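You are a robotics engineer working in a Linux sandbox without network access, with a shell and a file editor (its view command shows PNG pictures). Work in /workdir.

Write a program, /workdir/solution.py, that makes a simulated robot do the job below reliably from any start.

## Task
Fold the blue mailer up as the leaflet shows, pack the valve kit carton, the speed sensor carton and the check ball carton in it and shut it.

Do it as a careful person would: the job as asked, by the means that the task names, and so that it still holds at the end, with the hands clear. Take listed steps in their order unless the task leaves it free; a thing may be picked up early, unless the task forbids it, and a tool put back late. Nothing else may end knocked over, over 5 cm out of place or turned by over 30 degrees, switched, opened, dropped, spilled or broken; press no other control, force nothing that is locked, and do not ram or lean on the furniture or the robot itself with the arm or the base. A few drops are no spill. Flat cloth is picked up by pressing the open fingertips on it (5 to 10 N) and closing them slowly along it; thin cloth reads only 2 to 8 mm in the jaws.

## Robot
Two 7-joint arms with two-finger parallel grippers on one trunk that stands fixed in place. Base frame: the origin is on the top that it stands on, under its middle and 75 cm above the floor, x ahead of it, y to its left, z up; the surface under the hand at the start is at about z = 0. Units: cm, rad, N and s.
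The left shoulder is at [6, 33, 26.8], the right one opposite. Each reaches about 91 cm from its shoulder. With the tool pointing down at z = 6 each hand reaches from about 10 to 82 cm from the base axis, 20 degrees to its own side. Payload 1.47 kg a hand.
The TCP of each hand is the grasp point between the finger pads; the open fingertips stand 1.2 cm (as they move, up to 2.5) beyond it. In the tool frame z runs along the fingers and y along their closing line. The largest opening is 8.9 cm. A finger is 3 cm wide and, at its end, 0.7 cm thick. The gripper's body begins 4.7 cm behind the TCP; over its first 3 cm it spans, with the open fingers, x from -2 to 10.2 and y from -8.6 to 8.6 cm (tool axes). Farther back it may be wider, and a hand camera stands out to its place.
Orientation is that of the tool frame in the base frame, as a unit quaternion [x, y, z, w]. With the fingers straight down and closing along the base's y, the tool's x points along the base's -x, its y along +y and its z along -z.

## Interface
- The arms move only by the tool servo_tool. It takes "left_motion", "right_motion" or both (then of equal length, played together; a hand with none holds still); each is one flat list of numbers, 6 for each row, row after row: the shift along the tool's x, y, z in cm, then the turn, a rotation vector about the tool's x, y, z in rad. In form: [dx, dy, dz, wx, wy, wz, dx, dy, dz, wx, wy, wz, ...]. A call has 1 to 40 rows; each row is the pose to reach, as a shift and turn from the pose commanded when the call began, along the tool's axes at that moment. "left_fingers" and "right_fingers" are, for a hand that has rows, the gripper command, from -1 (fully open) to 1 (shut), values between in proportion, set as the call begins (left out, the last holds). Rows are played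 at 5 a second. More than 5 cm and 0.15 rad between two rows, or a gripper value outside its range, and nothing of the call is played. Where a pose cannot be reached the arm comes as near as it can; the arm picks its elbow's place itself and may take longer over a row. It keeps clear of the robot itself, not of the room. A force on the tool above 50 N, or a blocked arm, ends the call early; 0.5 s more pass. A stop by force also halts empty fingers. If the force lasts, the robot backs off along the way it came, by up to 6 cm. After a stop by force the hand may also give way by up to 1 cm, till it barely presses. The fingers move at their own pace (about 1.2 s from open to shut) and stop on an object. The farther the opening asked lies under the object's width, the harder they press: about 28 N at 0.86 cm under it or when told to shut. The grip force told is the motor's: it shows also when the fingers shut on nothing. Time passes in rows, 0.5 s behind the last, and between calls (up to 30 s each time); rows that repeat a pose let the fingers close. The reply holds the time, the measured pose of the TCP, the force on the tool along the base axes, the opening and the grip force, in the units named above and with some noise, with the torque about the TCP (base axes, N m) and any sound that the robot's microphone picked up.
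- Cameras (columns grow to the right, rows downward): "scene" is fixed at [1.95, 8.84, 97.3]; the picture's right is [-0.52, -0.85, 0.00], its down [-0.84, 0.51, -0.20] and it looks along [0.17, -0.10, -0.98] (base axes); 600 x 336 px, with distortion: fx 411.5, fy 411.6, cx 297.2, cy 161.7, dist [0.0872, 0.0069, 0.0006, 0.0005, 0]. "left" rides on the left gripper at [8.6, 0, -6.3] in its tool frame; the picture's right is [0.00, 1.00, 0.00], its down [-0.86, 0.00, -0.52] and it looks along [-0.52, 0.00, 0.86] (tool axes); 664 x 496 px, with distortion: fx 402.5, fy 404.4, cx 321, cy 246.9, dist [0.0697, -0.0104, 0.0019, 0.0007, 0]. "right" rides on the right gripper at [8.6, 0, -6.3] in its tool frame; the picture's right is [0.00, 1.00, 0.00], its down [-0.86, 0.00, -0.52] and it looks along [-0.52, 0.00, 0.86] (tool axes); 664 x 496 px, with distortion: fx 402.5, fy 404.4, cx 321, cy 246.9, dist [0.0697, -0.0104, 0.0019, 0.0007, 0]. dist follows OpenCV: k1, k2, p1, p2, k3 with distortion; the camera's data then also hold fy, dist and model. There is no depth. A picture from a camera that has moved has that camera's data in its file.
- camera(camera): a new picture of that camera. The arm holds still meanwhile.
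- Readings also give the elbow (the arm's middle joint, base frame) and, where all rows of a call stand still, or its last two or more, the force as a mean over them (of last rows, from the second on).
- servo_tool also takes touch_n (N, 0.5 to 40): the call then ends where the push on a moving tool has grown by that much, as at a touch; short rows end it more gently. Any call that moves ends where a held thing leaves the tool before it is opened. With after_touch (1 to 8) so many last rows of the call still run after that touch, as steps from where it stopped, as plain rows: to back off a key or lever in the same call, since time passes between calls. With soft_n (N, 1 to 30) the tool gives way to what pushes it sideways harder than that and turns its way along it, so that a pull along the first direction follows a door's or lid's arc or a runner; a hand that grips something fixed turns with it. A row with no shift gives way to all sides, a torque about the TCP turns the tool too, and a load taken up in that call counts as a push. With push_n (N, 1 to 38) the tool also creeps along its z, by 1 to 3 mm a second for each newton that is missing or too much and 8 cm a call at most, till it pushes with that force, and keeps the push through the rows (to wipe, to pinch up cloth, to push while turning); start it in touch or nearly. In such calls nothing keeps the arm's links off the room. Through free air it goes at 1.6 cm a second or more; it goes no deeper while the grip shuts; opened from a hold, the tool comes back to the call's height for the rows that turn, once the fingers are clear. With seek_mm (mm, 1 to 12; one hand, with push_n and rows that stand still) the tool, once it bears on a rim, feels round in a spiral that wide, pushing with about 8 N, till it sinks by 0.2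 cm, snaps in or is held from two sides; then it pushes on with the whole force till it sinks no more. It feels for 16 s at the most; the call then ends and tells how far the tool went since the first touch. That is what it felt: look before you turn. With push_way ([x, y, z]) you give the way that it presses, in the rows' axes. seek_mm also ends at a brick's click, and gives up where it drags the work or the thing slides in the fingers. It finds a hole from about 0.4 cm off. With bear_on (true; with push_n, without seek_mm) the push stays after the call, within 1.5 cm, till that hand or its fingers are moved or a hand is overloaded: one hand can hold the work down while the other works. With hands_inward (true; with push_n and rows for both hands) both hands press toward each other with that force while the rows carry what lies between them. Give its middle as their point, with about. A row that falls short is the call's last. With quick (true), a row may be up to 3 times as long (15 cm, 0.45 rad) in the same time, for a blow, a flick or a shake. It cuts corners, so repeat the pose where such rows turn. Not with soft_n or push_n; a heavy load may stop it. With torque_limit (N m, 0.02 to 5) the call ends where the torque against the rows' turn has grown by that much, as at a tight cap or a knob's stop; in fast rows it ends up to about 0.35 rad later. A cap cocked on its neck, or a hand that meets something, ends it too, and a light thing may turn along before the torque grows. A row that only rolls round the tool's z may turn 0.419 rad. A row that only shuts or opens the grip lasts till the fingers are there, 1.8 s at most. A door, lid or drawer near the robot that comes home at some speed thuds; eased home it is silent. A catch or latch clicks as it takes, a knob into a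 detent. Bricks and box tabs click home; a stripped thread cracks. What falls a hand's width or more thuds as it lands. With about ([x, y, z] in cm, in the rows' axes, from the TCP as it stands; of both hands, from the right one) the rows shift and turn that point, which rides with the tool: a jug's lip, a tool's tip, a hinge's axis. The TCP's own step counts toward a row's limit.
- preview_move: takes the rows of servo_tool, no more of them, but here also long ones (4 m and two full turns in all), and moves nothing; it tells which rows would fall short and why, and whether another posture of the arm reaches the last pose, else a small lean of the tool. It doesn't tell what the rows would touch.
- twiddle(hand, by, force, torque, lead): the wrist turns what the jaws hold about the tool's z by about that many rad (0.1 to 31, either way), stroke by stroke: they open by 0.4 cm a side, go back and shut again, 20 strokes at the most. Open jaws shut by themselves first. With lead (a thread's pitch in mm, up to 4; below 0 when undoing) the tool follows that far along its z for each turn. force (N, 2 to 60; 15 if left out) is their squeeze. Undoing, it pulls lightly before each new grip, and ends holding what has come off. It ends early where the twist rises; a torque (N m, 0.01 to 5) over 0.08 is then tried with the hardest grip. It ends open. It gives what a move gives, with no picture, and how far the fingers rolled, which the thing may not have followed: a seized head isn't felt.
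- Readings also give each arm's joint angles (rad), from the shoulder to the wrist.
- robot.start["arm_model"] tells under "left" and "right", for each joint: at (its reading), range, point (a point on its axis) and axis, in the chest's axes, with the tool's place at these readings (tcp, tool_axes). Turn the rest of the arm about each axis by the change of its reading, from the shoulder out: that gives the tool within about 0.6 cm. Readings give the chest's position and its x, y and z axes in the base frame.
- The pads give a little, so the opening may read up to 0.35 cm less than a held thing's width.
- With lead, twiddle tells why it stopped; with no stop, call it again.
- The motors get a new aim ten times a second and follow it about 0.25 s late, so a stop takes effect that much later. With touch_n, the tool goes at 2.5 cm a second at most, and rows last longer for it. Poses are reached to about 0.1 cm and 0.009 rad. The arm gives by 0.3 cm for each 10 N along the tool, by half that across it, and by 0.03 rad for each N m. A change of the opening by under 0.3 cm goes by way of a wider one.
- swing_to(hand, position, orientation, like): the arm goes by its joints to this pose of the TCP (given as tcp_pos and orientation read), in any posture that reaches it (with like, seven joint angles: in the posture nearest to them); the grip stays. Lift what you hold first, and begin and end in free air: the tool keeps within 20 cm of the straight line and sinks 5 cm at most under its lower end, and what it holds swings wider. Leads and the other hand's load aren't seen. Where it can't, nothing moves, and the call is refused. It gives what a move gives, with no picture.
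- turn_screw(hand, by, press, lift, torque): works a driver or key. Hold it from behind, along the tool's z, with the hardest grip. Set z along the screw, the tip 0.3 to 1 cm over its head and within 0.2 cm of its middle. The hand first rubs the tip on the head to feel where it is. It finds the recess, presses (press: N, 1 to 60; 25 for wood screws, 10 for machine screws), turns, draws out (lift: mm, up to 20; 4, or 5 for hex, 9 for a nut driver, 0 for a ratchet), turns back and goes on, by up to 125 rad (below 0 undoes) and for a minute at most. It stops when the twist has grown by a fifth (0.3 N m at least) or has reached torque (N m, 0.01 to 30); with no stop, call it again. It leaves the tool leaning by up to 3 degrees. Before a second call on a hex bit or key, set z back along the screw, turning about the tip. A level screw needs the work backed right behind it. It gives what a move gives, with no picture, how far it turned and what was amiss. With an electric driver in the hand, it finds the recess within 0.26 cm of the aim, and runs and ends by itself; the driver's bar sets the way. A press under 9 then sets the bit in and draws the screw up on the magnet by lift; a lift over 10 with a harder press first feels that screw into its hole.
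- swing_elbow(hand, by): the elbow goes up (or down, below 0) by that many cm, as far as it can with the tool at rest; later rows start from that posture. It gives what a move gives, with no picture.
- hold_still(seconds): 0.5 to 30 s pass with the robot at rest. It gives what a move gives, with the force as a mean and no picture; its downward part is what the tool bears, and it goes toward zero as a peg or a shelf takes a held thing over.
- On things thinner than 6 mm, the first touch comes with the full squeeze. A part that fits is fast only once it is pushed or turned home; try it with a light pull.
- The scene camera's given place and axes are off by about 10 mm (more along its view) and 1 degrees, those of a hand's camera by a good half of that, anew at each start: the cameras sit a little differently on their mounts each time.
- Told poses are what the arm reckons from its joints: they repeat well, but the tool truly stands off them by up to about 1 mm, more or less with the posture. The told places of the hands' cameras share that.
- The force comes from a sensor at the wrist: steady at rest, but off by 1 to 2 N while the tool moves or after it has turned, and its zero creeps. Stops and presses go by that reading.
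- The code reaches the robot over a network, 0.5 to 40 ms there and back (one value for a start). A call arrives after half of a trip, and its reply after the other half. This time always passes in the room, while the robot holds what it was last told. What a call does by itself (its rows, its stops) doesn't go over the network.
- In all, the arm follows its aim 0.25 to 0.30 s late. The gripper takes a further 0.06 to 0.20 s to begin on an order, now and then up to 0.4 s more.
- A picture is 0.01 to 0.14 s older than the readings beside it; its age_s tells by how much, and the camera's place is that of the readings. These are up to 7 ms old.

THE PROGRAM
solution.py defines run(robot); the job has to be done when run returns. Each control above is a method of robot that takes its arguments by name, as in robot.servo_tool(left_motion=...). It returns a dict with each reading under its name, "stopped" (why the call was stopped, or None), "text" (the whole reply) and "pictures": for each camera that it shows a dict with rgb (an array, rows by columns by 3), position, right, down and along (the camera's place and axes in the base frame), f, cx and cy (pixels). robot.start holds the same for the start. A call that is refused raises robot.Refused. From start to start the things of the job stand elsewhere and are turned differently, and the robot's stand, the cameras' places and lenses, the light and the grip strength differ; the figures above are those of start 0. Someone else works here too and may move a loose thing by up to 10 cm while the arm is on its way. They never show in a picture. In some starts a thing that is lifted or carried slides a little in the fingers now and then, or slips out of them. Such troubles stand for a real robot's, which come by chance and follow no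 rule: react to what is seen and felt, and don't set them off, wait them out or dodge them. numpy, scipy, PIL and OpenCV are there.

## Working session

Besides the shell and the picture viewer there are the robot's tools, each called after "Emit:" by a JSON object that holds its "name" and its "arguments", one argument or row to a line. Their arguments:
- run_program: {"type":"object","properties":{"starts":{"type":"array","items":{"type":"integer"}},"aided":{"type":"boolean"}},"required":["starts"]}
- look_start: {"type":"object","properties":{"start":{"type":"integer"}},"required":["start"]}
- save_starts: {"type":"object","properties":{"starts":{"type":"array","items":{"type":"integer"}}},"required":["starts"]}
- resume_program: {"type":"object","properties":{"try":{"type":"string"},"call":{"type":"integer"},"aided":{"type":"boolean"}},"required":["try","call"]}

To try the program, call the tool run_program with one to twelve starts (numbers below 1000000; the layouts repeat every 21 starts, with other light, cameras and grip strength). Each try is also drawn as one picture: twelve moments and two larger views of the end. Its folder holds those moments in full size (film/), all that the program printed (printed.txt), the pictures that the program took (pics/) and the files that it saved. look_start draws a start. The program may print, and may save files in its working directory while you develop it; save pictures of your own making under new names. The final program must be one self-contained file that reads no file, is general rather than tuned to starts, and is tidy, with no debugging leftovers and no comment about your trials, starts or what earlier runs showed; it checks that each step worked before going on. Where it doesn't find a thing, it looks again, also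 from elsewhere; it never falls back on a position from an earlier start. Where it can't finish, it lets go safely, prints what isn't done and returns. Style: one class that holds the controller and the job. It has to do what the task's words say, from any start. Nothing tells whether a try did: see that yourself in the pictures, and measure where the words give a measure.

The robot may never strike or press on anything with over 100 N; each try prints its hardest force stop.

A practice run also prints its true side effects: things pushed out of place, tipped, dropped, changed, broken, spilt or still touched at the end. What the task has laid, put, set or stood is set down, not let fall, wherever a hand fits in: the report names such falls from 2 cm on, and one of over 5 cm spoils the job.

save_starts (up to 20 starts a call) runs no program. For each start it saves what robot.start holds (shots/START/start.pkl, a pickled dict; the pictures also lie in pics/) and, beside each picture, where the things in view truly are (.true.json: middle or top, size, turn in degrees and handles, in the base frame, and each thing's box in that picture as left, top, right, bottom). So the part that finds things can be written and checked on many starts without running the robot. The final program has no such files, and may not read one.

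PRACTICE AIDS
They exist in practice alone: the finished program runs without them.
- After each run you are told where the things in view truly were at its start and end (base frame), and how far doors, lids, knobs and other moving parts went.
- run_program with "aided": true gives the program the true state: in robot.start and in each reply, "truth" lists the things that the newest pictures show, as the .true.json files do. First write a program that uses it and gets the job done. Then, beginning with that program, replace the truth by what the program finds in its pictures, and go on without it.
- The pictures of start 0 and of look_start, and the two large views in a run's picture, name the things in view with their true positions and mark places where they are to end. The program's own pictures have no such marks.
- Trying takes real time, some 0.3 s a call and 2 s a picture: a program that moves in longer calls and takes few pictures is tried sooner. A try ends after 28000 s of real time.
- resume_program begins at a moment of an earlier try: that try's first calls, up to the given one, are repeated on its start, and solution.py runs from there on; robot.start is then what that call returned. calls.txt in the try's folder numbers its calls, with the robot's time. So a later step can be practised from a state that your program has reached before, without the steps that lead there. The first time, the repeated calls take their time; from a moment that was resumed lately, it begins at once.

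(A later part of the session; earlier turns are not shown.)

```bash
cd /workdir && cat src/c_see.py src/d_cartons.py
```

```text
    # ---------------------------------------------------------------- seeing

    def picture(self, hand):
        """A hand camera's picture, with the points where blue card meets the brown of table or cut edge."""
        self.last = self.robot.camera(camera=hand)
        view = dict(self.last['pictures'][hand], hand=hand)
        colour = cv2.GaussianBlur(view['rgb'].astype(np.float32), (0, 0), .9)
        red, blue = colour[..., 0], colour[..., 2]
        table = blue < .75 * red - 4
        if table.mean() > .05:
            blue = blue * np.clip(.52 / np.median(blue[table] / red[table]), .8, 1.1)
        blueness = view['blueness'] = (blue - red) / (blue + red + 12)
        card = (blueness > 0).astype(np.uint8)
        rows, columns = np.nonzero((card - cv2.erode(card, np.ones((3, 3), np.uint8)))[4:-4, 4:-4])
        pixels = np.stack([columns, rows], 1) + 4.
        smooth = cv2.GaussianBlur(np.clip(blueness, -.3, .3), (0, 0), 1.6)
        slope = np.stack([self.sample(np.gradient(smooth, axis=axis), pixels) for axis in (1, 0)], 1)
        out = -slope / (np.linalg.norm(slope, axis=1, keepdims=True) + 1e-9)
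        profile = self.sample(blueness, pixels[:, None] + np.arange(-3, 5)[:, None] * out[:, None])
        crisp = (profile[:, :2].min(1) > .2) & (profile[:, 5:].min(1) < -.15)
        crossing = np.clip(profile[:, 3] / np.maximum(profile[:, 3] - profile[:, 4], 1e-3), 0, 1.5)
        view['edge'], view['edge out'] = (pixels + crossing[:, None] * out)[crisp], out[crisp]
        return view

    @staticmethod
    def sample(image, pixels):
        """The image's values at these pixels; 0 outside it."""
        flat = pixels.reshape(-1, 2).astype(np.float32)
        padded = np.concatenate([flat, np.zeros((1024 - len(flat) % 1024, 2), np.float32)]).reshape(-1, 1024, 2)
        return cv2.remap(image, padded, None, cv2.INTER_LINEAR).ravel()[:len(flat)].reshape(pixels.shape[:-1])

    @staticmethod
    def eye(view, state):
        """Where the camera truly is and how it is turned."""
        error = [state[name] for name in MOUNT[view['hand']]]
        axes = np.stack([view['right'], view['down'], view['along']], 1)
        return view['position'] + axes @ error[:3], axes @ turn(*error[3:])

    def project(self, view, state, points):
        position, axes = self.eye(view, state)
        ahead = (points - position) @ axes
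        depth = np.maximum(ahead[..., 2], .1)
        x, y = np.clip(ahead[..., 0] / depth, -1.5, 1.5), np.clip(ahead[..., 1] / depth, -1.5, 1.5)
        k1, k2, p1, p2, k3 = view['dist']
        square = x * x + y * y
        gain = 1 + square * (k1 + square * (k2 + square * k3))
        return np.stack([view['f'] * (x * gain + 2 * p1 * x * y + p2 * (square + 2 * x * x)) + view['cx'],
                         view['fy'] * (y * gain + 2 * p2 * x * y + p1 * (square + 2 * y * y)) + view['cy']], -1)

    def unproject(self, view, pixels, height):
        """The points at this height that the pixels show."""
        position, axes = self.eye(view, self.state)
        lens = np.array([[view['f'], 0, view['cx']], [0, view['fy'], view['cy']], [0, 0, 1]])
        flat = cv2.undistortPoints(pixels.reshape(-1, 1, 2).astype(float), lens, np.array(view['dist'])).reshape(-1, 2)
        rays = np.c_[flat, np.ones(len(flat))] @ axes.T
        return position + rays * (height - position[2]) / np.minimum(rays[:, 2:], -1e-3)

    @staticmethod
    def panel_poses(state):
        """Axes and origins that take each panel from the flat blank to where it is."""
        poses = {'base': (turn(0, 0, state['yaw']), vec(state['x'], state['y'], HALF_CARD))}
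        for name, (parent, crease, out, _) in list(PANELS.items())[1:]:
            axes, origin = poses[parent]
            fold = turn(out[1] * state[name], -out[0] * state[name], 0)
            poses[name] = axes @ fold, origin + axes @ (vec(*crease, 0) - fold @ vec(*crease, 0))
        return [np.array(column) for column in zip(*poses.values())]

    def place(self, state, panel, points):
        axes, origins = self.panel_poses(state)
        return np.einsum('nij,nj->ni', axes[panel], points) + origins[panel]

    def outline(self, view, state):
        """Which points of the card's rim the view should show; for these, their place on the panel,
        the way outwards across the line of sight, and whether no card lies behind."""
        axes, origins = self.panel_poses(state)
        position, _ = self.eye(view, state)
        eyes = np.einsum('kji,kj->ki', axes, position - origins)

        def cards_on_the_way(points):
            """Per panel, how far in front of each point the line of sight meets it."""
            rays = np.einsum('kji,nj->kni', axes, self.place(state, RIM_PANEL, points) - position)
            share = -eyes[:, None, 2] / (rays[..., 2] + 1e-9)
            cell = np.clip(np.round((eyes[:, None, :2] + share[..., None] * rays[..., :2]) * 10 + 300), 0, 599).astype(int)
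            met = (PANEL_MAP[cell[..., 0], cell[..., 1]] == np.arange(len(PANELS))[:, None]) & (share > 0)
            return np.where(met, (1 - share) * distance, -np.inf)

        sight = eyes[RIM_PANEL] - RIM_POINT
        distance = np.linalg.norm(sight, axis=1)
        sight /= distance[:, None]
        out = np.cross(sight, np.cross(RIM_OUT, (0, 0, 1)))
        out /= np.linalg.norm(out, axis=1, keepdims=True) + 1e-9
        out *= np.sign((out * RIM_OUT).sum(1, keepdims=True))
        points = RIM_POINT + HALF_CARD * np.where(RIM_CREASE[:, None], out, np.sign(sight) * (0, 0, 1))
        others = np.arange(len(PANELS))[:, None] != RIM_PANEL
        hidden = ((cards_on_the_way(points) > .5) & others).any(0)
        free = ~((cards_on_the_way(points + .4 * out) > -np.inf) & others).any(0)
        cut_shows = ~RIM_CREASE & ((sight * RIM_OUT).sum(1) * 2 * HALF_CARD * view['f'] / distance > 2.5)
        pixels = self.project(view, state, self.place(state, RIM_PANEL, points))
        framed = ((pixels > 4) & (pixels < np.array(view['blueness'].shape[::-1]) - 5)).all(1)
        shown = framed & ~hidden & (free | cut_shows) & (abs(sight[:, 2]) > .08)
        return shown, points[shown], out[shown], free[shown]

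    def votes(self, view, state, points, out, width):
        """For each point of an outline: 1 with card inside and table outside, -1 against that, else 0."""
        inside, outside = (self.sample(view['blueness'], self.project(view, state, points + way * width * out))
                           for way in (-1, 1))
        return ((inside > .2) & (outside < -.15)).astype(int) - ((inside < -.15) | (outside > .3))

    def silhouette(self, view, state):
        shown, points, out, free = self.outline(view, state)
        inner, outer = (self.place(state, RIM_PANEL[shown][free], p[free]) for p in (points, points + out))
        return inner, outer - inner

    def agreement(self, views, state, width=.3):
        """How many points of the silhouette the pictures confirm, and how many they deny."""
        votes = np.concatenate([self.votes(view, state, *self.silhouette(view, state), width) for view in views])
        return int((votes > 0).sum()), int((votes < 0).sum())

    def search(self, views, state, reach, twist):
        """The state with the mailer at the place within reach where its silhouette fits best."""
        shifts = np.stack(np.meshgrid(*(np.arange(-r, r + .1) for r in reach), [0.]), -1).reshape(-1, 1, 3)
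        yaws = np.arange(-twist, twist + .1, 3)
        centre = vec(state['x'], state['y'], 0)
        score = np.zeros((len(yaws), len(shifts)))
        flat = not any(state[name] > 10 for name in list(PANELS)[1:])
        for view in views:
            if flat:
                points = self.place(state, RIM_PANEL, RIM_POINT)[~RIM_CREASE]
                out = RIM_OUT[~RIM_CREASE] @ turn(0, 0, state['yaw']).T
            else:
                points, out = self.silhouette(view, state)
            some = slice(None, None, 1 + len(points) // 90)
            for k, yaw in enumerate(yaws):
                twisted = turn(0, 0, yaw).T
                votes = self.votes(view, state, centre + (points[some] - centre) @ twisted + shifts, out[some] @ twisted, .9)
                score[k] += np.where(votes < 0, -.3, votes).sum(1)
        k, n = np.unravel_index(score.argmax(), score.shape)
        return dict(state, x=state['x'] + shifts[n, 0, 0], y=state['y'] + shifts[n, 0, 1], yaw=state['yaw'] + yaws[k])

    def matches(self, view, state, window):
        """Pair the rim with the picture's edges up to window cm away. Returns each pair's panel, trust and
        miss, and a function that tells how far across the edge another state moves the rim's points."""
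        shown, points, out, _ = self.outline(view, state)

        def image(values, shift=0.):
            return self.project(view, values, self.place(values, RIM_PANEL[shown], points + shift))

        if not shown.any() or not len(view['edge']):
            return np.zeros(0, int), np.zeros(0), np.zeros(0), lambda values: np.zeros(0)
        pixels = image(state)
        across = (image(state, .1 * out) - pixels) * 10
        normal = (image(state, .1 * np.cross(RIM_OUT[shown], (0, 0, 1))) - pixels) @ [[0, 1], [-1, 0]]
        normal *= np.sign((normal * across).sum(1, keepdims=True)) / (np.linalg.norm(normal, axis=1, keepdims=True) + 1e-9)
        scale = np.maximum((normal * across).sum(1), 3)
        spread = 2.2 * window * np.median(scale)
        distance, nearest = cKDTree(np.c_[view['edge'], spread * view['edge out']]).query(np.c_[pixels, spread * normal])
        miss = ((view['edge'][nearest] - pixels) * normal).sum(1) / scale
        trust = np.clip(1 - (miss / window) ** 2, 0, 1) ** 2 * (distance < 1.3 * window * scale + 2)
        return RIM_PANEL[shown], trust, miss, lambda values: ((image(values) - pixels) * normal).sum(1) / scale

    def support(self, views, state, window=.3):
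        """Per panel, how many points of its rim lie on edges in the pictures."""
        pairs = [self.matches(view, state, window)[:2] for view in views]
        return dict(zip(PANELS, sum(np.bincount(panel, trust, len(PANELS)) for panel, trust in pairs)))

    def fit(self, views, state, doubt):
        """The state with the values named in doubt moved till the card's edges lie on those in the pictures."""
        names, state = list(doubt), dict(state)
        prior, weight = vec(*(state[name] for name in names)), np.diag(1 / vec(*doubt.values()) ** 2)
        for window in (1.5, 1.5, 1., 1., .6, .6, .35, .35, .22, .22):
            matrix, pull = weight.copy(), weight @ (prior - [state[name] for name in names])
            for view in views:
                _, trust, miss, shift = self.matches(view, state, window)
                slopes = np.stack([shift({**state, name: state[name] + .01}) * 100 for name in names], 1)
                weighted = slopes.T * trust / max(.2, window / 2) ** 2
                matrix += weighted @ slopes
                pull += weighted @ miss
            for name, change in zip(names, np.linalg.solve(matrix, pull)):
                state[name] += change
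        return state

    def fits(self, views, state):
        confirmed, denied = self.agreement(views, state)
        return confirmed >= 20 and denied <= .25 * confirmed

    def calibrate(self, views):
        """Find the flat blank, and from its known shape how the hand cameras sit on their mounts."""
        mounts = MOUNT['left'] + MOUNT['right']
        state = self.search(views[-2:], {**self.state, 'x': 12, 'y': 0, 'yaw': 0}, (14, 30), 36)
        state = self.fit(views, {**state, **dict.fromkeys(mounts, 0.)}, {'x': 9, 'y': 9, 'yaw': 20, **dict.fromkeys(mounts, .6)})
        found = all(self.fits(views[k:k + 2], state) or not self.agreement(views[k:k + 2], state)[1]
                    for k in range(0, len(views), 2)) and self.fits(views, state)
        if found:
            self.state = state
        return found

    def locate(self, views, creases):
        """Update the mailer's place and creases. For each crease just worked on, creases gives the range of
        angles it may have. Returns whether the pictures bear the result out."""
        doubt = {'x': 1.5, 'y': 1.5, 'yaw': 5}
        doubt.update({name: 8 if name in creases else 3 for name in list(PANELS)[1:] if name in creases or self.state[name]})
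        for lost in (False, True):
            state = self.fit(views, self.search(views, self.state, (12, 12), 24) if lost else self.state, doubt)
            for name, (low, high) in creases.items():
                options = [state] + [{**state, name: angle} for angle in np.arange(low, high + 1, 4.)]
                scores = [sum(self.support(views, option, .45).values()) for option in options]
                if max(scores) > scores[0] + 3:
                    state = self.fit(views, options[int(np.argmax(scores))], doubt)
            if self.fits(views, state):
                self.state, self.seen = state, self.support(views, state)
                return True
        return False

    def look(self, hand, point=None, axes=None, creases=None):
        """Locate the mailer from a point in its frame, or from where the hand is; failing that, from higher up."""
        if point is not None:
            self.go(hand, self.at(point, axes), step=3)
        for shift in ((0, 0, 5), (-3, 3 * SIDE[hand], 5), None):
            if self.locate([self.picture(hand)], creases or {}):
                return
            if shift:
                self.by(hand, *shift)
        raise Trouble('the mailer is not to be found')

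    def spot_cartons(self, view):
        """The cartons that a picture shows whole: per name its place, bearing, size as it lies and misfit."""
        colour = cv2.GaussianBlur(view['rgb'].astype(np.float32), (0, 0), .8) + 6
        brown = view['blueness'] < -.15
        if brown.mean() < .03:
            return {}
        red, green, blue = np.moveaxis(np.log(colour / np.median(colour[brown], 0)), 2, 0)
        reds = (red - green > .45) & (red > -1.3)
        yellows = (blue - green < -.55) & (red - green < .2) & (green > -.7)
        pales = (blue - green > .22) & (view['blueness'] < .2) & (blue > -.3)
        blues = view['blueness'] > .2
        ground = (brown & ~reds & ~yellows & ~pales) | blues
        found = {}
        for mask in (reds, yellows, pales, reds | yellows | pales, yellows | pales | (green > .3)):
            mask = cv2.morphologyEx(mask.astype(np.uint8), cv2.MORPH_CLOSE, np.ones((5, 5), np.uint8))
            mask = cv2.morphologyEx(mask, cv2.MORPH_OPEN, np.ones((3, 3), np.uint8))
            for contour in cv2.findContours(mask, cv2.RETR_EXTERNAL, cv2.CHAIN_APPROX_SIMPLE)[0]:
                hull = cv2.convexHull(contour)
                left, top, width, height = cv2.boundingRect(hull)
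                if (not 200 < cv2.contourArea(hull) < 60000 or min(left, top) < 2
                        or left + width > mask.shape[1] - 2 or top + height > mask.shape[0] - 2):
                    continue
                region = cv2.fillConvexPoly(np.zeros_like(mask), hull, 1)
                ring = cv2.dilate(region, np.ones((15, 15), np.uint8)) > cv2.dilate(region, np.ones((5, 5), np.uint8))
                region = region > 0
                if ground[ring].mean() < .6 or mask[region].mean() < .5 or blues[region].mean() > .1:
                    continue
                name = ('check ball' if reds[region].mean() > .05 else
                        'valve kit' if yellows[region].mean() > .02 else 'speed sensor')
                if name == 'speed sensor' and np.ptp(np.percentile(green[region], (8, 90))) < .3:
                    continue                    # no print to be seen: glare on something else
                carton = self.fit_carton(view, hull.reshape(-1, 2), CARTONS[name])
                if carton and carton['misfit'] < found.get(name, {'misfit': .16})['misfit']:
                    found[name] = carton
        return found

    def fit_carton(self, view, hull, size):
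        """The block of this size, lying flat or on its long side, whose picture best fills the hull.
        Its sides may be too dark to count, so the hull may end anywhere between top and foot."""
        centre, sides, angle = cv2.minAreaRect(self.unproject(view, hull, size[2] / 2)[:, :2].astype(np.float32))
        if not (-8 < centre[0] < 55 and abs(centre[1]) < 66 and .7 * size[0] < max(sides) < 2 * size[0]):
            return None
        ways = np.array(polar(np.arange(0, 360, 15)))
        reach = (hull @ ways).max(0) + .5
        pixel = np.linalg.norm(vec(*centre, 0) - view['position']) / view['f']
        corners = np.array(list(itertools.product((-.5, .5), (-.5, .5), (0, 1))))
        options = []
        for lying, handicap in ((vec(*size), 0), (vec(size[0], size[2], size[1]), .12)):
            def misses(place):
                points = (corners * lying) @ turn(0, 0, place[2]).T + vec(place[0], place[1], 0)
                spans = self.project(view, self.state, points) @ ways
                return (np.clip(reach, spans[1::2].max(0), spans.max(0)) - reach) * pixel

            for yaw in (angle, angle + 90):
                best = least_squares(misses, [*centre, yaw], x_scale=[1, 1, 20], max_nfev=15)
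                options.append({'place': best.x[:2], 'yaw': best.x[2], 'size': lying,
                                'misfit': np.sqrt(np.mean(best.fun ** 2)) + handicap})
        return min(options, key=lambda option: option['misfit'])

    def note_cartons(self, views):
        """Remember where these pictures show the cartons best. Returns the names of those seen."""
        best = {}
        for view in views:
            for name, carton in self.spot_cartons(view).items():
                if name not in best or carton['misfit'] < best[name]['misfit']:
                    best[name] = carton
        self.cartons.update(best)
        return set(best)

    # ---------------------------------------------------------------- cartons

    @staticmethod
    def corners(carton):
        half = np.array([(1, 1), (1, -1), (-1, -1), (-1, 1)]) * carton['size'][:2] / 2
        return carton['place'] + half @ turn(0, 0, carton['yaw'])[:2, :2].T

    def room(self, points, without):
        """How far these points stay from every loose carton but one."""
        room = 99.
        for name, carton in self.cartons.items():
            if name != without and name not in self.packed:
                offsets = (points[:, :2] - carton['place']) @ turn(0, 0, carton['yaw'])[:2, :2]
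                room = min(room, np.linalg.norm(np.maximum(abs(offsets) - carton['size'][:2] / 2, 0), axis=1).min())
        return room

    @staticmethod
    def grasp_pose(place, camera, lean, width, height=0.):
        """The pose that holds a carton low down by its sides, with the gripper leaning to its camera's side."""
        axes = tool(camera, lean, camera)
        return vec(*place, height + .2 + 1.5 * abs(polar(lean)[1])) - axes @ fingertip(width), axes

    def awkwardness(self, hand, name, place, camera, lean, width):
        """What speaks against a grasp: the arm's reach, the robot's own parts, the leaflet and other cartons."""
        point, axes = self.grasp_pose(place, camera, lean, width)
        wrist = (point - 28 * axes[:, 2])[:2] - SHOULDER[hand]
        cost = 2 * max(0, 23 - np.linalg.norm(wrist)) + .3 * max(0, abs(wrap(camera - bearing(*wrist))) - 150)
        spread = min(width + 2.6, WIDE) / 2
        parts = np.array([(0, spread + .6, 1, 1.6), (0, -spread - .6, 1, 1.6), (0, spread + .8, -5, 3), (0, -spread - .8, -5, 3),
                          (7.5, 0, -7, 3.3), (0, 0, -14, 5.5), (0, 0, -22, 5.5), (0, 0, -30, 6)])
        centres, radii = point + parts[:, :3] @ axes.T, parts[:, 3]
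        for post, radius in (((0, 0), 5.5), ((4, 0), 4), (SHOULDER['left'], 7.5), (SHOULDER['right'], 7.5)):
            cost += 2 * max(0, (radii + radius - np.linalg.norm(centres[:, :2] - post, axis=1)).max())
        cost += .7 * max(0, (centres[:, 0] + radii - LEAFLET - centres[:, 2] / 2).max())
        fingers = np.concatenate([centres[:2] + k * axes[:, 0] for k in (-1.3, 0, 1.3)])
        return cost + 3 * max(0, 1.2 - self.room(fingers, name))

    def packing_grasp(self, name, carton):
        """Cost, hand, camera bearing, lean and width of the best grasp with which a carton can go into the tray."""
        hand = 'left' if carton['place'][1] > 0 else 'right'
        width = carton['size'][1]
        return min((self.awkwardness(hand, name, carton['place'], camera, 8, width), hand, camera, 8, width)
                   for camera in (carton['yaw'], carton['yaw'] + 180))

    def any_grasp(self, name, carton):
        """The same for the best grasp of all."""
        hand = 'left' if carton['place'][1] > 0 else 'right'
        options = []
        for quarter, lean in itertools.product(range(4), (0, 8, 16, 24, 30, -12, -24)):
            camera, width = carton['yaw'] + 90 * quarter, carton['size'][1 - quarter % 2]
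            cost = self.awkwardness(hand, name, carton['place'], camera, lean, width) + abs(lean) / 20 + 1.5 * (quarter % 2)
            options.append((cost, hand, camera, lean, width))
        return min(options)

    def parking_place(self, name, hand, camera, lean, width):
        """Place and camera bearing for setting a held carton down beside the work, handy for packing."""
        held = self.cartons[name]
        card = self.place(self.state, RIM_PANEL, RIM_POINT)[:, :2]
        options = []
        for x, y, bearing_there in itertools.product(np.arange(27, 37, 1.5), np.arange(32, 38.1, 1.5), range(0, 360, 30)):
            there = dict(held, place=vec(x, y * SIDE[hand]), yaw=held['yaw'] + bearing_there - camera)
            corners = self.corners(there)
            if abs(corners[:, 1]).min() < WORK_WIDTH + .3 or corners[:, 0].max() > LEAFLET - 1.5:
                continue
            rim = np.concatenate([corners, (corners + np.roll(corners, 1, 0)) / 2, [there['place']]])
            cost = (self.awkwardness(hand, name, there['place'], bearing_there, lean, width)
                    + self.packing_grasp(name, there)[0] + 2 * max(0, 3.4 - self.room(rim, name))
                    + 3 * max(0, 4 - cKDTree(card).query(rim)[0].min()) - .04 * x)
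            options.append((cost, bearing_there, there))
        return min(options, key=lambda option: option[0])[1:]

    def stand_by(self, hand):
        self.travel(hand, (vec(30, 30 * SIDE[hand], 26), SIDEWAYS[hand]))

    def find_carton(self, name):
        """Look for a carton that is not where it was: first above the hands, then all over the table."""
        for hand in sorted(SIDE, key=lambda hand: self.aim[hand][0][2]):
            point, axes = self.aim[hand]
            self.go(hand, (vec(*point[:2], max(point[2], 28)), axes), step=3)
            if name in self.note_cartons([self.picture(hand)]):
                return
        for x, y, z, camera in SURVEY:
            self.travel_both({hand: (vec(x, y * s, max(z, 28)), tool(camera * s)) for hand, s in SIDE.items()})
            if name in self.note_cartons([self.picture(hand) for hand in SIDE]):
                return
        raise Trouble(f'the {name} carton is not to be found')

    def pick(self, name, choose):
        """Grip a carton on the table with the grasp that choose gives. Returns that grasp, or None."""
        before = self.cartons[name]
        _, hand, camera, lean, width = choose(name, before)
        if self.aim[OTHER[hand]][0][1] * SIDE[OTHER[hand]] < 26:
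            self.stand_by(OTHER[hand])
        opening = min(width + 2.6, WIDE)
        self.travel(hand, self.grasp_pose(before['place'], camera, lean, width, 11), gap=opening)
        if name not in self.note_cartons([self.picture(hand)]):
            point, axes = self.aim[hand]
            self.go(hand, (point + vec(*polar(camera), 1) * 4, axes))
            if name not in self.note_cartons([self.picture(hand)]):
                self.find_carton(name)
                return None
        carton = self.cartons[name]
        twist = wrap(2 * (carton['yaw'] - before['yaw'])) / 2
        if np.linalg.norm(carton['place'] - before['place']) > 1.5 or abs(twist) > 12 or any(carton['size'] != before['size']):
            return None
        camera += twist
        self.go(hand, self.grasp_pose(carton['place'], camera, lean, width, 3.2), step=2.5)
        if not self.go(hand, self.grasp_pose(carton['place'], camera, lean, width, .05), step=.5, touch_n=5):
            self.grip(hand, width - .6, 5)
            if abs(self.gap(hand) - width) < .4:
                return hand, camera, lean, width
        self.grip(hand, opening)
        self.lift(hand, 10)
        return None

    def transport(self, hand, width, poses):
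        """Carry a carton through poses and set it down. Returns whether it stayed in the fingers."""
        lost = self.go(hand, *poses, step=2.5, holding=True) or self.gap(hand) < width - .35
        if not lost:
            self.by(hand, 0, 0, -1.6, step=.3, touch_n=2, holding=True)
            lost = self.gap(hand) < width - .35
        self.grip(hand, min(width + .8, WIDE), 3)
        self.lift(hand, 2.5)
        return not lost

    def park(self, name):
        """Move a carton to the side, clear of the work."""
        for _ in range(8):
            grasp = self.pick(name, self.any_grasp)
            if grasp:
                hand, camera, lean, width = grasp
                bearing_there, there = self.parking_place(name, *grasp)
                raised = self.moved(hand, (0, 0, CARRY_HEIGHT))
                way = self.arc(hand, raised, self.grasp_pose(there['place'], bearing_there, lean, width, CARRY_HEIGHT))
                kept = self.transport(hand, width, [raised, *way, self.grasp_pose(there['place'], bearing_there, lean, width, 1)])
                self.lift(hand, 9, step=3)
                if kept:
                    self.cartons[name] = there
                    self.note_cartons([self.picture(hand)])
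                    return
                self.find_carton(name)
        raise Trouble(f'the {name} carton could not be moved')

    def in_the_way(self):
        """The cartons that lie where the mailer is to be worked on, those farthest forward first."""
        names = [name for name, carton in self.cartons.items() if abs(self.corners(carton)[:, 1]).min() < WORK_WIDTH
                 or abs(carton['place'][1]) < WORK_WIDTH]
        return sorted(names, key=lambda name: -self.cartons[name]['place'][0])

    def pack(self, name, v):
        """Set a carton in the tray with its middle at v. The gripper fits only near the tray's middle,
        so a carton that goes to a side is pushed the rest of the way."""
        for _ in range(8):
            if self.packing_grasp(name, self.cartons[name])[0] > 4:
                self.park(name)
            grasp = self.pick(name, self.packing_grasp)
            if not grasp:
                continue
            hand, _, _, width = grasp
            s, first = SIDE[hand], np.clip(v, -2.5, 2.5)
            raised = self.moved(hand, (0, 0, CARRY_HEIGHT))
            way = self.arc(hand, raised, self.at((1.5, 22 * s, 3), tool(180), width))
            way += [self.at(point, PACKING, width)
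                    for point in ((.4, 15 * s, 2.8), (.4, 13.5 * s, 7.9), (.4, first, 7.9), (.4, first, 1.7))]
            if not self.transport(hand, width, [raised, *way]):
                self.lift(hand, 9)
                self.find_carton(name)
                continue
            self.packed.append(name)
            if first != v:
                way, start = np.sign(v), first - np.sign(v) * (width / 2 + 1.9)
                self.trace(hand, [(.4, start, 3.4)], PACKING, gap=0)
                self.grip(hand, 0, 2)
                self.trace(hand, [(.4, start, .9), (.4, v - way * (width / 2 + 1), .9), (.4, v - way * (width / 2 + 1.5), 1.2)],
                           PACKING, step=.5)
            self.trace(hand, [(.4, first / 2, 11), (-2, first / 2, 13)], PACKING, step=3)
            self.note_cartons([self.picture(hand)])
            self.go(hand, self.at((-2, 14 * s, 14), PACKING), self.at((1.5, 22 * s, 17), tool(180)), step=3)
            return
        raise Trouble(f'the {name} carton could not be packed')
```

```bash
cd /workdir && cat src/e_fold.py
```

```text
    # ---------------------------------------------------------------- the flat blank

    def survey(self):
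        """Find the blank and the cartons, from as many places as it takes."""
        for hand in sorted(SIDE, key=lambda hand: -SIDE[hand] * self.aim[hand][0][1]):
            self.settle_posture(hand)
        views, found = [], False
        for x, y, z, camera in SURVEY * 2:
            self.travel_both({hand: (vec(x, y * s, z), tool(camera * s)) for hand, s in SIDE.items()}, gap=0)
            views += [self.picture(hand) for hand in SIDE]
            if len(views) > 2:
                found = found or self.calibrate(views[-4:])
                if found and self.note_cartons(views) == set(CARTONS):
                    return
        raise Trouble('the mailer or a carton is not to be found')

    def clear_table(self):
        for _ in range(6):
            for name in self.in_the_way()[:1]:
                self.park(name)
        if self.in_the_way():
            raise Trouble('a carton stays in the way')

    def carry_blank(self, x, y):
        """Slide the blank, held by its flap's two edges between the hands, to where its end can be worked on."""
        def both(v, z):
            return {hand: self.at((24.2, s * v, z), SIDEWAYS[hand]) for hand, s in SIDE.items()}

        def move(v, z, step):
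            self.play({hand: self.path(hand, [pose], step) for hand, pose in both(v, z).items()})

        self.travel_both({hand: (point - (4, 0, 0), axes) for hand, (point, axes) in both(13, 17).items()}, gap=0)
        if not self.locate([self.picture(hand) for hand in SIDE], {}):
            raise Trouble('the blank is not to be found')
        move(10.6, 6, 3)
        move(10.6, 1.2, 2)
        for hand in SIDE:
            self.by(hand, 0, 0, -1.6, step=.3, touch_n=2)
            self.lift(hand, .1)
        self.play({hand: self.path(hand, [self.moved(hand, (0, -1.55 * s, 0))], .3) for hand, s in SIDE.items()})
        grips = {hand: self.local(self.aim[hand][0]) for hand in SIDE}
        paths = {hand: [] for hand in SIDE}
        start = vec(self.state['x'], self.state['y'], self.state['yaw'])
        drawn_back = vec(min(x, start[0]), *start[1:])
        for a, b in ((start, drawn_back), (drawn_back, vec(x, y, 0))):
            for place in np.linspace(a, b, int(np.linalg.norm((b - a) * (1, 1, .5)) + 2))[1:]:
                for hand, frame in zip(SIDE, [turn(0, 0, place[2])] * 2):
                    paths[hand].append((vec(*place[:2], 0) + frame @ grips[hand], frame @ SIDEWAYS[hand]))
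        self.play(paths)
        self.state.update(x=x, y=y, yaw=0.)
        move(10.4, .3, 1)
        move(12, 14, 3)

    def lay_out_blank(self):
        """Bring the blank to its working place and calibrate the cameras on it there."""
        for _ in range(3):
            self.clear_table()
            self.carry_blank(8, 5)
            views = []
            for x, z, camera in ((24, 17, -150), (28, 20, 0), (24, 19, 90)):
                self.travel_both({hand: (vec(x, 5 + 13 * s, z), tool(camera * s)) for hand, s in SIDE.items()})
                views += [self.picture(hand) for hand in SIDE]
            if not self.calibrate(views) and not self.locate(views[-2:], {}):
                self.survey()
            self.note_cartons(views)
            off = vec(self.state['x'] - 8, self.state['y'] - 5, self.state['yaw'])
            if all(abs(off) < (1.2, 2.5, 5)):
                self.clear_table()
                return
        raise Trouble('the blank could not be brought to its working place')

    def take_flap(self):
        """Lift the flap by its edge with the left hand's outer pad, in two goes, and pinch it upright."""
        axes, length = tool(90, 2.5, 0), 5.6
        for _ in range(4):
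            for hand, point in (('right', (15.5, -9, 14)), ('left', (21, 12, 14))):
                self.travel(hand, self.at(point, SIDEWAYS[hand]))
            self.look('left', creases={'flap': (0, 60)})
            raised = self.state['flap'] > 6
            self.hold_down('right', (15.5, -6), SIDEWAYS['right'], 8, 26)
            self.go('left', *(self.at((28.4, 3.5, z), axes, WIDE, 1) for z in (8, .9)), gap=WIDE)
            self.by('left', 0, 0, -2, step=.3, touch_n=2)
            if raised:
                self.by('left', -.8, 0, 0)
            else:
                self.push('left', 9, (-1, 0, 0), 6)
            (start, turned), frame = self.aim['left'], self.frame()[1]

            def pad(u, z):
                return start + frame @ vec(u, 0, z), turned

            def edge(angle, rest, press):
                (c, s), (c0, s0) = polar(angle), polar(rest)
                return pad((length - press) * c - length * c0, max(0, (length - press) * min(s, .84) - length * s0))

            if not raised:
                for angles in ((2, 4, 7, 10, 13), (16, 20, 24, 28, 32, 36)):
                    self.go('left', *(edge(angle, 0, np.interp(angle, (0, 4, 36), (0, .22, .5))) for angle in angles))
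                self.go('left', pad(-.2, 3.3), pad(1, 3.3), pad(1, 1.5), pad(1, .4), step=3)
            self.go('left', pad(.4, .05), *(edge(angle, 7, .4) for angle in (7, 9, 12, 16, 20, 25, *range(30, 90, 6), 88)))
            self.trace('left', [(17.86, 3.5, 3), (17.86, 3.5, 2.5)], SIDEWAYS['left'], WIDE)
            self.trace('left', [(22.2 - gap / 2, 3.5, 1.3) for gap in (8, 6.5, 5, 3.5, 2, .5, 0)], SIDEWAYS['left'], gap=0)
            held = self.pinch('left')
            self.lift('right', 6)
            if held:
                self.state['flap'] = 89.
                return
            self.grip('left', WIDE)
            self.lift('left', 9)
            self.state['flap'] = 20.
        raise Trouble('the flap could not be lifted')

    def swing_lid(self, angles, base_angles=None):
        """Swing the flap in the left hand about the back wall's crease; with base_angles the base rises too."""
        v = self.local(self.aim['left'][0])[1] if not self.state['back'] else self.flap_grip
        self.flap_grip, poses = v, []
        for angle, base in zip(angles, base_angles or itertools.repeat(0)):
            axes = tool(90, np.interp(angle + base, (70, 115), (0, 15)), 180)
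            u, z = 10.8 * vec(*polar(base)) + 16.85 * vec(*polar(angle + base))
            poses.append(self.at(vec(u - 5.4, v, z + HALF_CARD) - 1.15 * axes[:, 2], axes))
        self.go('left', *poses)
        self.state.update(back=angle - 1, lid=2., flap=88 - angle)

    def break_creases(self):
        """With the flap in hand, bend the back wall's crease, and the front wall's by lifting the base off it."""
        right = SIDEWAYS['right']
        self.slide('left', 16, 4)
        self.look('right', (8, -12, 15), right)
        self.hold_down('right', (3, -20.3), tool(-90, 12, 0), 0, 15)
        self.swing_lid([*range(5, 96, 5), *range(90, 44, -7)])
        self.lift('right', 6)
        self.slide('left', 25, 0)
        self.look('right', (-3, -16, 15), right)
        self.hold_down('right', (-8.4, -6), right, 0, 15)
        for bases in ([*range(5, 61, 5), *range(55, 29, -5)], range(25, -1, -5)):
            self.swing_lid([48 - base / 3 for base in bases], bases)
            if bases[-1]:
                self.lift('right', 8)
        self.state['front'] = 26.
        self.look('right', (-3, -16, 15), right, {'front': (0, 40)})
        if self.state['front'] < 14:
            raise Trouble('the front wall stays flat')
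        self.slide('left', 24.6, 1)
        self.look('right')
        self.hold_down('right', (0, -20.3), right, 8, 26)
        self.swing_lid([*range(55, 134, 6), *range(126, 59, -6)])
        self.grip('left', 4, 3)
        self.lift('left', 7)
        self.state.update(back=56., flap=5., lid=1.)

    # ---------------------------------------------------------------- the tray

    def fold_front_wall(self):
        """Plough the front wall up and far over, so that it springs back to upright."""
        def wall(angle):
            (c, s), radius = polar(angle), np.interp(angle, (60, 100), (6.4, 5.8))
            height = min(radius * s - HALF_CARD * c, 6.4 * s - np.interp(angle, (80, 110), (1.2, 0)))
            return -6.9 - radius * c - HALF_CARD * s, -5, HALF_CARD + height

        axes = tool(0)
        self.trace('left', [(4, 10, 26), (-2, 15, 19)], SIDEWAYS['left'], step=3, gap=0)
        self.look('left', creases={'front': (10, 50), 'back': (40, 70)})
        for _ in range(3):
            self.go('left', self.at((-10, 3, 21), tool(45)), self.at((-12, -5, 16), axes), step=3)
            self.trace('left', [(-13.7, -5, 8), (-13.7, -5, 1.5)], axes, step=3)
            self.trace('left', map(wall, range(25, 138, 7)), axes)
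            self.trace('left', map(wall, np.arange(138, 175, 1.2)), axes, touch_n=33)
            self.by('left', -.6, 0, 1.6)
            self.trace('left', [*map(wall, range(130, 79, -10)), (-9, -5, 12)], axes)
            self.state.update({'front': 89., 'left front ear': -32., 'right front ear': -32.})
            self.go('left', self.at((-7, 4, 19), tool(45)), step=3)
            self.look('left', (-2, 15, 19), SIDEWAYS['left'], {'front': (30, 100), 'left front ear': (-50, 0)})
            if self.state['front'] > 74:
                return
        raise Trouble('the front wall does not stay up')

    def fold_back_wall(self):
        """Push lid and back wall far over, so that the wall springs back to upright."""
        def wall(angle, radius, lean):
            c, s = polar(angle)
            return self.at((6.1 + radius * c + HALF_CARD * s, -5, HALF_CARD + radius * s - HALF_CARD * c), tool(90, lean, 0))

        for _ in range(3):
            self.trace('left', [(3, 10, 25), (20.3, -5, 25), (20.3, -5, 16.5)], tool(90, 5, 0), step=3)
            self.go('left', *itertools.starmap(wall, (
                (54, 20.5, 10), (68, 19, 15), (85, 18, 15), (100, 17, 15), (115, 16, 10),
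                (130, 15, 5), (130, 10, 5), (130, 5.8, 5), (137, 5.8, 0))))
            self.go('left', *(wall(angle, 5.8, 0) for angle in np.arange(138, 175, 1.2)), touch_n=33)
            self.by('left', .6, 0, 1.6)
            self.go('left', *itertools.starmap(wall, ((132, 5.8, 5), (130, 15, 10), (115, 16, 15), (100, 17, 15), (80, 18, 15))),
                    self.at((10, 1, 26), tool(90, 10, 0)), self.at((2, 14, 26), SIDEWAYS['left']))
            self.state.update({'back': 83., 'front': 85., 'left back ear': -13., 'right back ear': -13.})
            self.look('left', (-1, 17, 19), SIDEWAYS['left'], {'back': (50, 100), 'left back ear': (-40, 0)})
            if self.state['back'] > 72:
                self.lift('right', 11)
                return
        raise Trouble('the back wall does not stay up')

    def take_front_wall(self, hand):
        """Pinch the front wall near the hand's own end, to hold and move the mailer by."""
        s = SIDE[hand]
        for _ in range(3):
            self.look(hand, (-3, 13 * s, 15), SIDEWAYS[hand])
            self.trace(hand, [(-5.7, 6.3 * s, 11), (-5.7, 6.3 * s, 7.5)], SIDEWAYS[hand], gap=4.5, step=3)
            if not self.trace(hand, [(-5.45, 6.3 * s, 2.5)], SIDEWAYS[hand], step=.5, touch_n=6) and self.pinch(hand):
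                self.state['front'] = 90.
                return
            self.let_go(hand)
        raise Trouble('the front wall could not be gripped')

    def let_go(self, hand, outwards=0.):
        self.grip(hand, 3, 3)
        self.aim[hand] = self.pose(hand)
        self.by(hand, -outwards, 0, 9)

    def fold_ear(self, hand, end, far):
        """Sweep an ear inwards with the shut fingers, to the angle far. end is 1 at the back, -1 at the front."""
        s = SIDE[hand]
        axes, height = (tool(90 * s, 34, 108 * s), 2.6) if end > 0 else (SIDEWAYS[hand], 3.2)

        def corner(u, v, z, axes=axes):
            return self.at(vec(u * end, v * s, z) + 1.5 * axes[:, 0], axes)

        def ear(angle):
            (c, n), radius = polar(angle), np.interp(angle, (0, 60, 110), (3.2, 3.6, 4.2))
            return corner(5.4 - radius * n + HALF_CARD * c + .7 * np.clip(2 * c, -1, 1), 9 + radius * c + HALF_CARD * n, height)

        if end > 0:
            way_in = [corner(8, 19, 10, SIDEWAYS[hand]), corner(10.5, 16, 5, tool(90 * s, 17, 85 * s)),
                      corner(10.5, 14, 3, tool(90 * s, 34, 95 * s))]
            way_out = [corner(1.5, 15, 5, tool(90 * s, 30, 85 * s)), corner(0, 18, 7, tool(90 * s, 15, 70 * s))]
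        else:
            way_in, way_out = [corner(10.5, 11.6, 9)], [corner(1.5, 17, 9)]
        self.go(hand, *way_in, corner(10.5, 11.6, height), gap=0, step=3)
        self.go(hand, *map(ear, (*range(0, far, 10), far)), step=1)
        self.go(hand, ear(110), ear(90), corner(1.5, 13, 3.5), *way_out)

    def fold_ears(self, hand):
        """Fold the two ears on the hand's side while the other hand holds the front wall."""
        s, holder = SIDE[hand], OTHER[hand]
        self.trace(hand, [(-2, 20 * s, 15)], SIDEWAYS[hand], step=3, gap=0)
        self.take_front_wall(holder)
        self.slide(holder, 25, -5 * s)
        self.look(hand, (-1, 17 * s, 14), SIDEWAYS[hand])
        for end, name, far in ((1, hand + ' back ear', 156), (-1, hand + ' front ear', 152)):
            for more in (0, 4, 8):
                self.fold_ear(hand, end, far + more)
                self.state[name] = 76.
                self.look(hand, (-1, 15 * s, 14), SIDEWAYS[hand], {name: (20, 100)})
                if self.state[name] > 68:
                    break
            else:
                raise Trouble(f'the {name} does not stay folded')

    def raise_side(self, hand):
        """Roll the mailer, which the other hand grips, over the hand's side wall, so that this stands off the table."""
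        s, holder = SIDE[hand], OTHER[hand]
        self.trace(hand, [(0, 19 * s, 18)], self.frame()[1].T @ self.aim[hand][1], step=3)
        self.travel(hand, (vec(26, 47 * s, 34), SIDEWAYS[hand]))
        self.slide(holder, 29, -5 * s)
        self.pivot(holder, (0, 9.3 * s, 0), (-s, 0, 0), [*range(4, 65, 4), *range(60, -1, -4)])
        self.state[hand + ' outer'] = 23.

    def side_pose(self, hand, out, z, gap):
        """The pose with the pad of the finger nearer to the middle at this distance out from it."""
        return self.at((0, SIDE[hand] * (out + gap / 2), z), FORWARD, gap)

    def look_at_side(self, hand, creases):
        self.travel(hand, self.at((-1, 19 * SIDE[hand], 17), FORWARD))
        self.look(hand, creases={hand + ' outer': (0, 45), **creases})
        if self.state[hand + ' outer'] < 9:
            raise Trouble(f'the {hand} side wall stays flat')

    def plough_side(self, hand):
        """Raise the whole side panel to upright with the back of the inner finger."""
        def panel(angle):
            c, s = polar(angle)
            height = 13 * s - np.interp(angle, (30, 70), (1.5, 1.2))
            return self.side_pose(hand, 10 + 13 * c + HALF_CARD * s, max(.6, height), 5.8)

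        rest = self.state[hand + ' outer']
        out, z = 13 * vec(*polar(rest)) + (10, -1.3)
        z = max(z, .6)
        self.go(hand, self.side_pose(hand, out + 1.5, z + 6, 5.8), self.side_pose(hand, out + 1.5, z, 5.8), gap=5.8)
        self.go(hand, self.side_pose(hand, out + .2, z, 5.8), *map(panel, np.arange(rest + 3, 90, 5)), panel(90), step=1)
        self.state.update({hand + ' outer': 88., hand + ' strip': 6., hand + ' inner': 6.})

    def tuck_side(self, hand):
        """Fold the inner wall over the ears and down, squeeze it home and press its tabs into their slots."""
        def at(out, z, gap=5.8):
            return self.side_pose(hand, out, z, gap)

        def over(angle):
            (c, s), (c2, s2) = polar(angle), polar(angle / 2)
            return at(10 - .68 * s2 - 4.6 * s + HALF_CARD * c, 6.5 + .68 * c2 + 4.6 * c + HALF_CARD * s)

        self.go(hand, *map(over, range(10, 91, 10)))
        self.go(hand, at(4.6, 6), at(4.4, 5.3), at(4.3, 4.5), step=.5)
        self.go(hand, at(5.05, 4.5, 4.3), gap=4.3)
        self.grip(hand, 4.3, 2)
        self.go(hand, at(5.2, 2.6, 4.3), at(6, 1.5, 4.3), at(6.85, 1.2, 4.3), step=.5)
        self.heard = ''
        self.go(hand, at(8.5, 1.2, 1), gap=0)
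        self.pinch(hand)
        self.grip(hand, 3)
        self.go(hand, at(7.5, 8, 3))
        self.grip(hand, 0, 3)
        self.go(hand, at(8.9, 7.2, 0))
        self.by(hand, 0, 0, -1.5, step=.2, touch_n=10)
        self.by(hand, 0, 0, 2)
        self.state.update({hand + ' outer': 90., hand + ' strip': 82., hand + ' inner': 98.,
                           hand + ' front ear': 90., hand + ' back ear': 90.})
        if 'click' not in self.heard:
            raise Trouble(f'the tabs of the {hand} side wall did not click home')

    def fold_first_side(self):
        """The right side. Its inner wall only fits between front and back wall if both stand just short of upright."""
        self.raise_side('right')
        self.grip('left', 2.5, 3)
        self.pinch('left')
        self.look_at_side('right', {'back': (60, 92)})
        front = np.clip(self.state['back'] + 2, 70, 88)
        self.pivot('left', (-5.4, 0, HALF_CARD), (0, -1, 0), np.linspace(0, 90 - front, 6)[1:])
        self.let_go('left', 1.5)
        self.state['front'] = front
        self.trace('left', [(-1, 16, 17)], SIDEWAYS['left'], step=3)
        self.travel('left', self.at((0, 16, 17), FORWARD))
        self.look('left', (-2, 9, 14), FORWARD, {'front': (60, 92), 'back': (60, 92)})
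        lean = 86 - (self.state['front'] + self.state['back']) / 2
        self.trace('left', [(.4, 9, 9), (.4, 9, 1.9)], FORWARD, gap=5)
        if not self.pinch('left', high=.8):
            raise Trouble('the left ears could not be gripped')
        self.look('right')
        self.plough_side('right')
        # Pressed down, the two ears in the left hand pull their walls upright.
        self.by('left', 0, 0, -np.clip(.25 + lean / 10.6, 0, 1.6), step=.15)
        self.state.update(front=87., back=85.)
        self.tuck_side('right')

    def fold_second_side(self):
        """The left side, with the right hand holding the finished wall."""
        self.go('right', self.side_pose('right', 7, 9, 4), gap=4)
        self.go('right', self.side_pose('right', 7, 3, 4))
        if not self.pinch('right', .7, 1.25):
            raise Trouble('the right side wall could not be gripped')
        self.let_go('left')
        self.state.update({'left front ear': 78., 'left back ear': 74.})
        self.raise_side('left')
        self.look_at_side('left', {})
        self.plough_side('left')
        self.tuck_side('left')
        self.go('left', self.at((0, 12, 13), FORWARD), self.at((1, 24, 18), tool(180)), step=3)
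        self.slide('right', 25, 0)
        self.let_go('right')
        self.look('right', (-2, -2, 14), PACKING)
        self.go('right', self.at((-2, -14, 14), PACKING), self.at((1.5, -22, 17), tool(180)), step=3)

    # ---------------------------------------------------------------- the lid

    def on_lid(self, u):
        """Where the lid's middle line is now, as u and z, at this u of the flat blank."""
        return self.local(self.place(self.state, [list(PANELS).index('lid')], vec(u, 0, 0)[None])[0])[::2]

    def fold_wing(self, hand):
        """Fold a wing over from the side and squeeze it flat on the lid. The hand keeps hold."""
        s, lid = SIDE[hand], self.on_lid(17.3)[0]
        axes = tool(90 * s, 60, 90 * s)

        def at(u, v, gap=5.):
            return self.at((u + gap / 2, s * (v + .75), 12), axes, gap)

        def wing(angle):
            c, n = polar(angle)
            return at(lid - 4 * n + HALF_CARD * c + .35 + .35 * np.clip(4 * c, -1, 1), 8.2 + 4 * c + HALF_CARD * n)

        self.go(hand, self.at((6, 22 * s, 16), SIDEWAYS[hand]), at(lid + 1.6, 16), at(lid + 1.6, 12.2), gap=5)
        self.go(hand, *map(wing, range(0, 131, 10)), at(lid - 2.65, 4.8))
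        self.play({hand: [at(lid - .45, 4.8, .6)] * 6}, {hand: 0})
        self.state[hand + ' wing'] = 172.
        if not .5 < self.gap(hand) < 1.1:
            raise Trouble(f'the {hand} wing was not squeezed on the lid')

    def leave_wing(self, hand):
        s = SIDE[hand]
        self.grip(hand, 5)
        self.go(hand, self.moved(hand, (-.5, 3 * s, 0)), self.moved(hand, (-1.5, 11 * s, 0)),
                self.at((0, 21 * s, 17), SIDEWAYS[hand]))
        self.state[hand + ' wing'] = 91.

    def fold_wings_and_flap(self):
        self.travel_both({hand: self.at((0, 20 * s, 18), SIDEWAYS[hand]) for hand, s in SIDE.items()})
        for hand in SIDE:
            self.take_front_wall(OTHER[hand])
            self.look(hand, (1, 19 * SIDE[hand], 19), SIDEWAYS[hand])
            self.fold_wing(hand)
            self.let_go(OTHER[hand])
            if hand == 'left':
                self.trace('right', [(-3, -17, 14)], SIDEWAYS['right'], step=3)
                self.leave_wing(hand)
        crease = self.on_lid(17.3)[0] - .15

        def flap(angle):
            c, s = polar(angle)
            return crease + 2.65 - 3.8 * s + HALF_CARD * c + .35 * np.clip(4 * c, -1, 1), 0, 16.9 + 3.8 * c + HALF_CARD * s

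        self.trace('left', [(-4, 8, 25), (10.5, 0, 25), (10.5, 0, 20.8)], SIDEWAYS['left'], 4.6, gap=4.6, step=3)
        self.trace('left', map(flap, np.linspace(0, 105, 13)), SIDEWAYS['left'], 4.6)
        self.leave_wing('right')
        self.state.update(flap=100., lid=8.)
        self.look('right', (0, -22, 19), SIDEWAYS['right'], {'lid': (0, 20)})
        self.trace('right', [(3, -28, 20)], SIDEWAYS['right'], step=3)

    def shut_lid(self):
        """Bring the lid down with one finger on it and one on the flap, which so stays bent to go inside the front wall."""
        def lid(angle, lean, gap, flap=None, behind=5.1):
            if flap:
                c, s = polar(angle - lean)
                behind = gap * s + (gap * c - .3) * np.tan(np.radians(flap - 90)) - HALF_CARD
            (c, s), radius = polar(angle), 10.46 - behind
            crease = np.interp(angle, (0, 20), (5.9, 5.35))
            return self.at((crease - radius * s + HALF_CARD * c, 0, 6.45 + radius * c + HALF_CARD * s), tool(90, lean, 180), gap, 1)

        self.go('left', *(lid(angle, 0, 4.6, 106) for angle in range(5, 36, 5)), step=1)
        self.go('left', *(lid(angle, max(0, angle - 45), 5.7, 110) for angle in (35, 35, 40, 45, 50, 54, 57, 60, 63)), gap=5.7)
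        self.go('left', *(lid(angle, lean, 5.7) for angle, lean in ((67, 13), (72, 7), (80, 0), (86, -8))), step=.5)
        self.by('left', 0, 0, -1.5, step=.2, touch_n=8)
        self.by('left', 0, 0, 8, step=1)
        self.state.update(lid=90., flap=89., back=90.)
        self.look('left', (-3, 9, 18), SIDEWAYS['left'], {'lid': (50, 92)})
        if self.state['lid'] + self.state['back'] < 174:
            raise Trouble('the lid does not stay shut')

    # ---------------------------------------------------------------- the job

    def steps(self):
        return [
            ('find the things', self.survey),
            ('lay the blank out', self.lay_out_blank),
            ('lift the flap', self.take_flap),
            ('break the creases', self.break_creases),
            ('fold the front wall', self.fold_front_wall),
            ('fold the back wall', self.fold_back_wall),
            ('fold the left ears', lambda: (self.fold_ears('left'), self.let_go('right'))),
            ('fold the right ears', lambda: self.fold_ears('right')),
            ('fold the right side wall', self.fold_first_side),
            ('fold the left side wall', self.fold_second_side),
            ('pack the valve kit carton', lambda: self.pack('valve kit', 5.15)),
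            ('pack the speed sensor carton', lambda: self.pack('speed sensor', -5.05)),
            ('pack the check ball carton', lambda: self.pack('check ball', .1)),
            ('fold the wings and the flap', self.fold_wings_and_flap),
            ('shut the lid', self.shut_lid)]

    def withdraw(self):
        """Let go of everything and take the hands clear."""
        for hand in SIDE:
            try:
                self.aim[hand] = self.pose(hand)
                self.grip(hand, max(3., min(self.gap(hand) + 1, WIDE)))
                self.lift(hand, max(0, 28 - self.aim[hand][0][2]))
            except (Trouble, self.robot.Refused) as trouble:
                print(f'The {hand} hand could not be taken clear: {trouble}')

    def run(self):
        steps = self.steps()
        for k, (name, step) in enumerate(steps):
            try:
                step()
            except (Trouble, self.robot.Refused) as trouble:
                print(f'Stopped: {trouble}. Not done: {", ".join(name for name, _ in steps[k:])}.')
                break
        self.withdraw()


def run(robot):
    MailerJob(robot).run()
```

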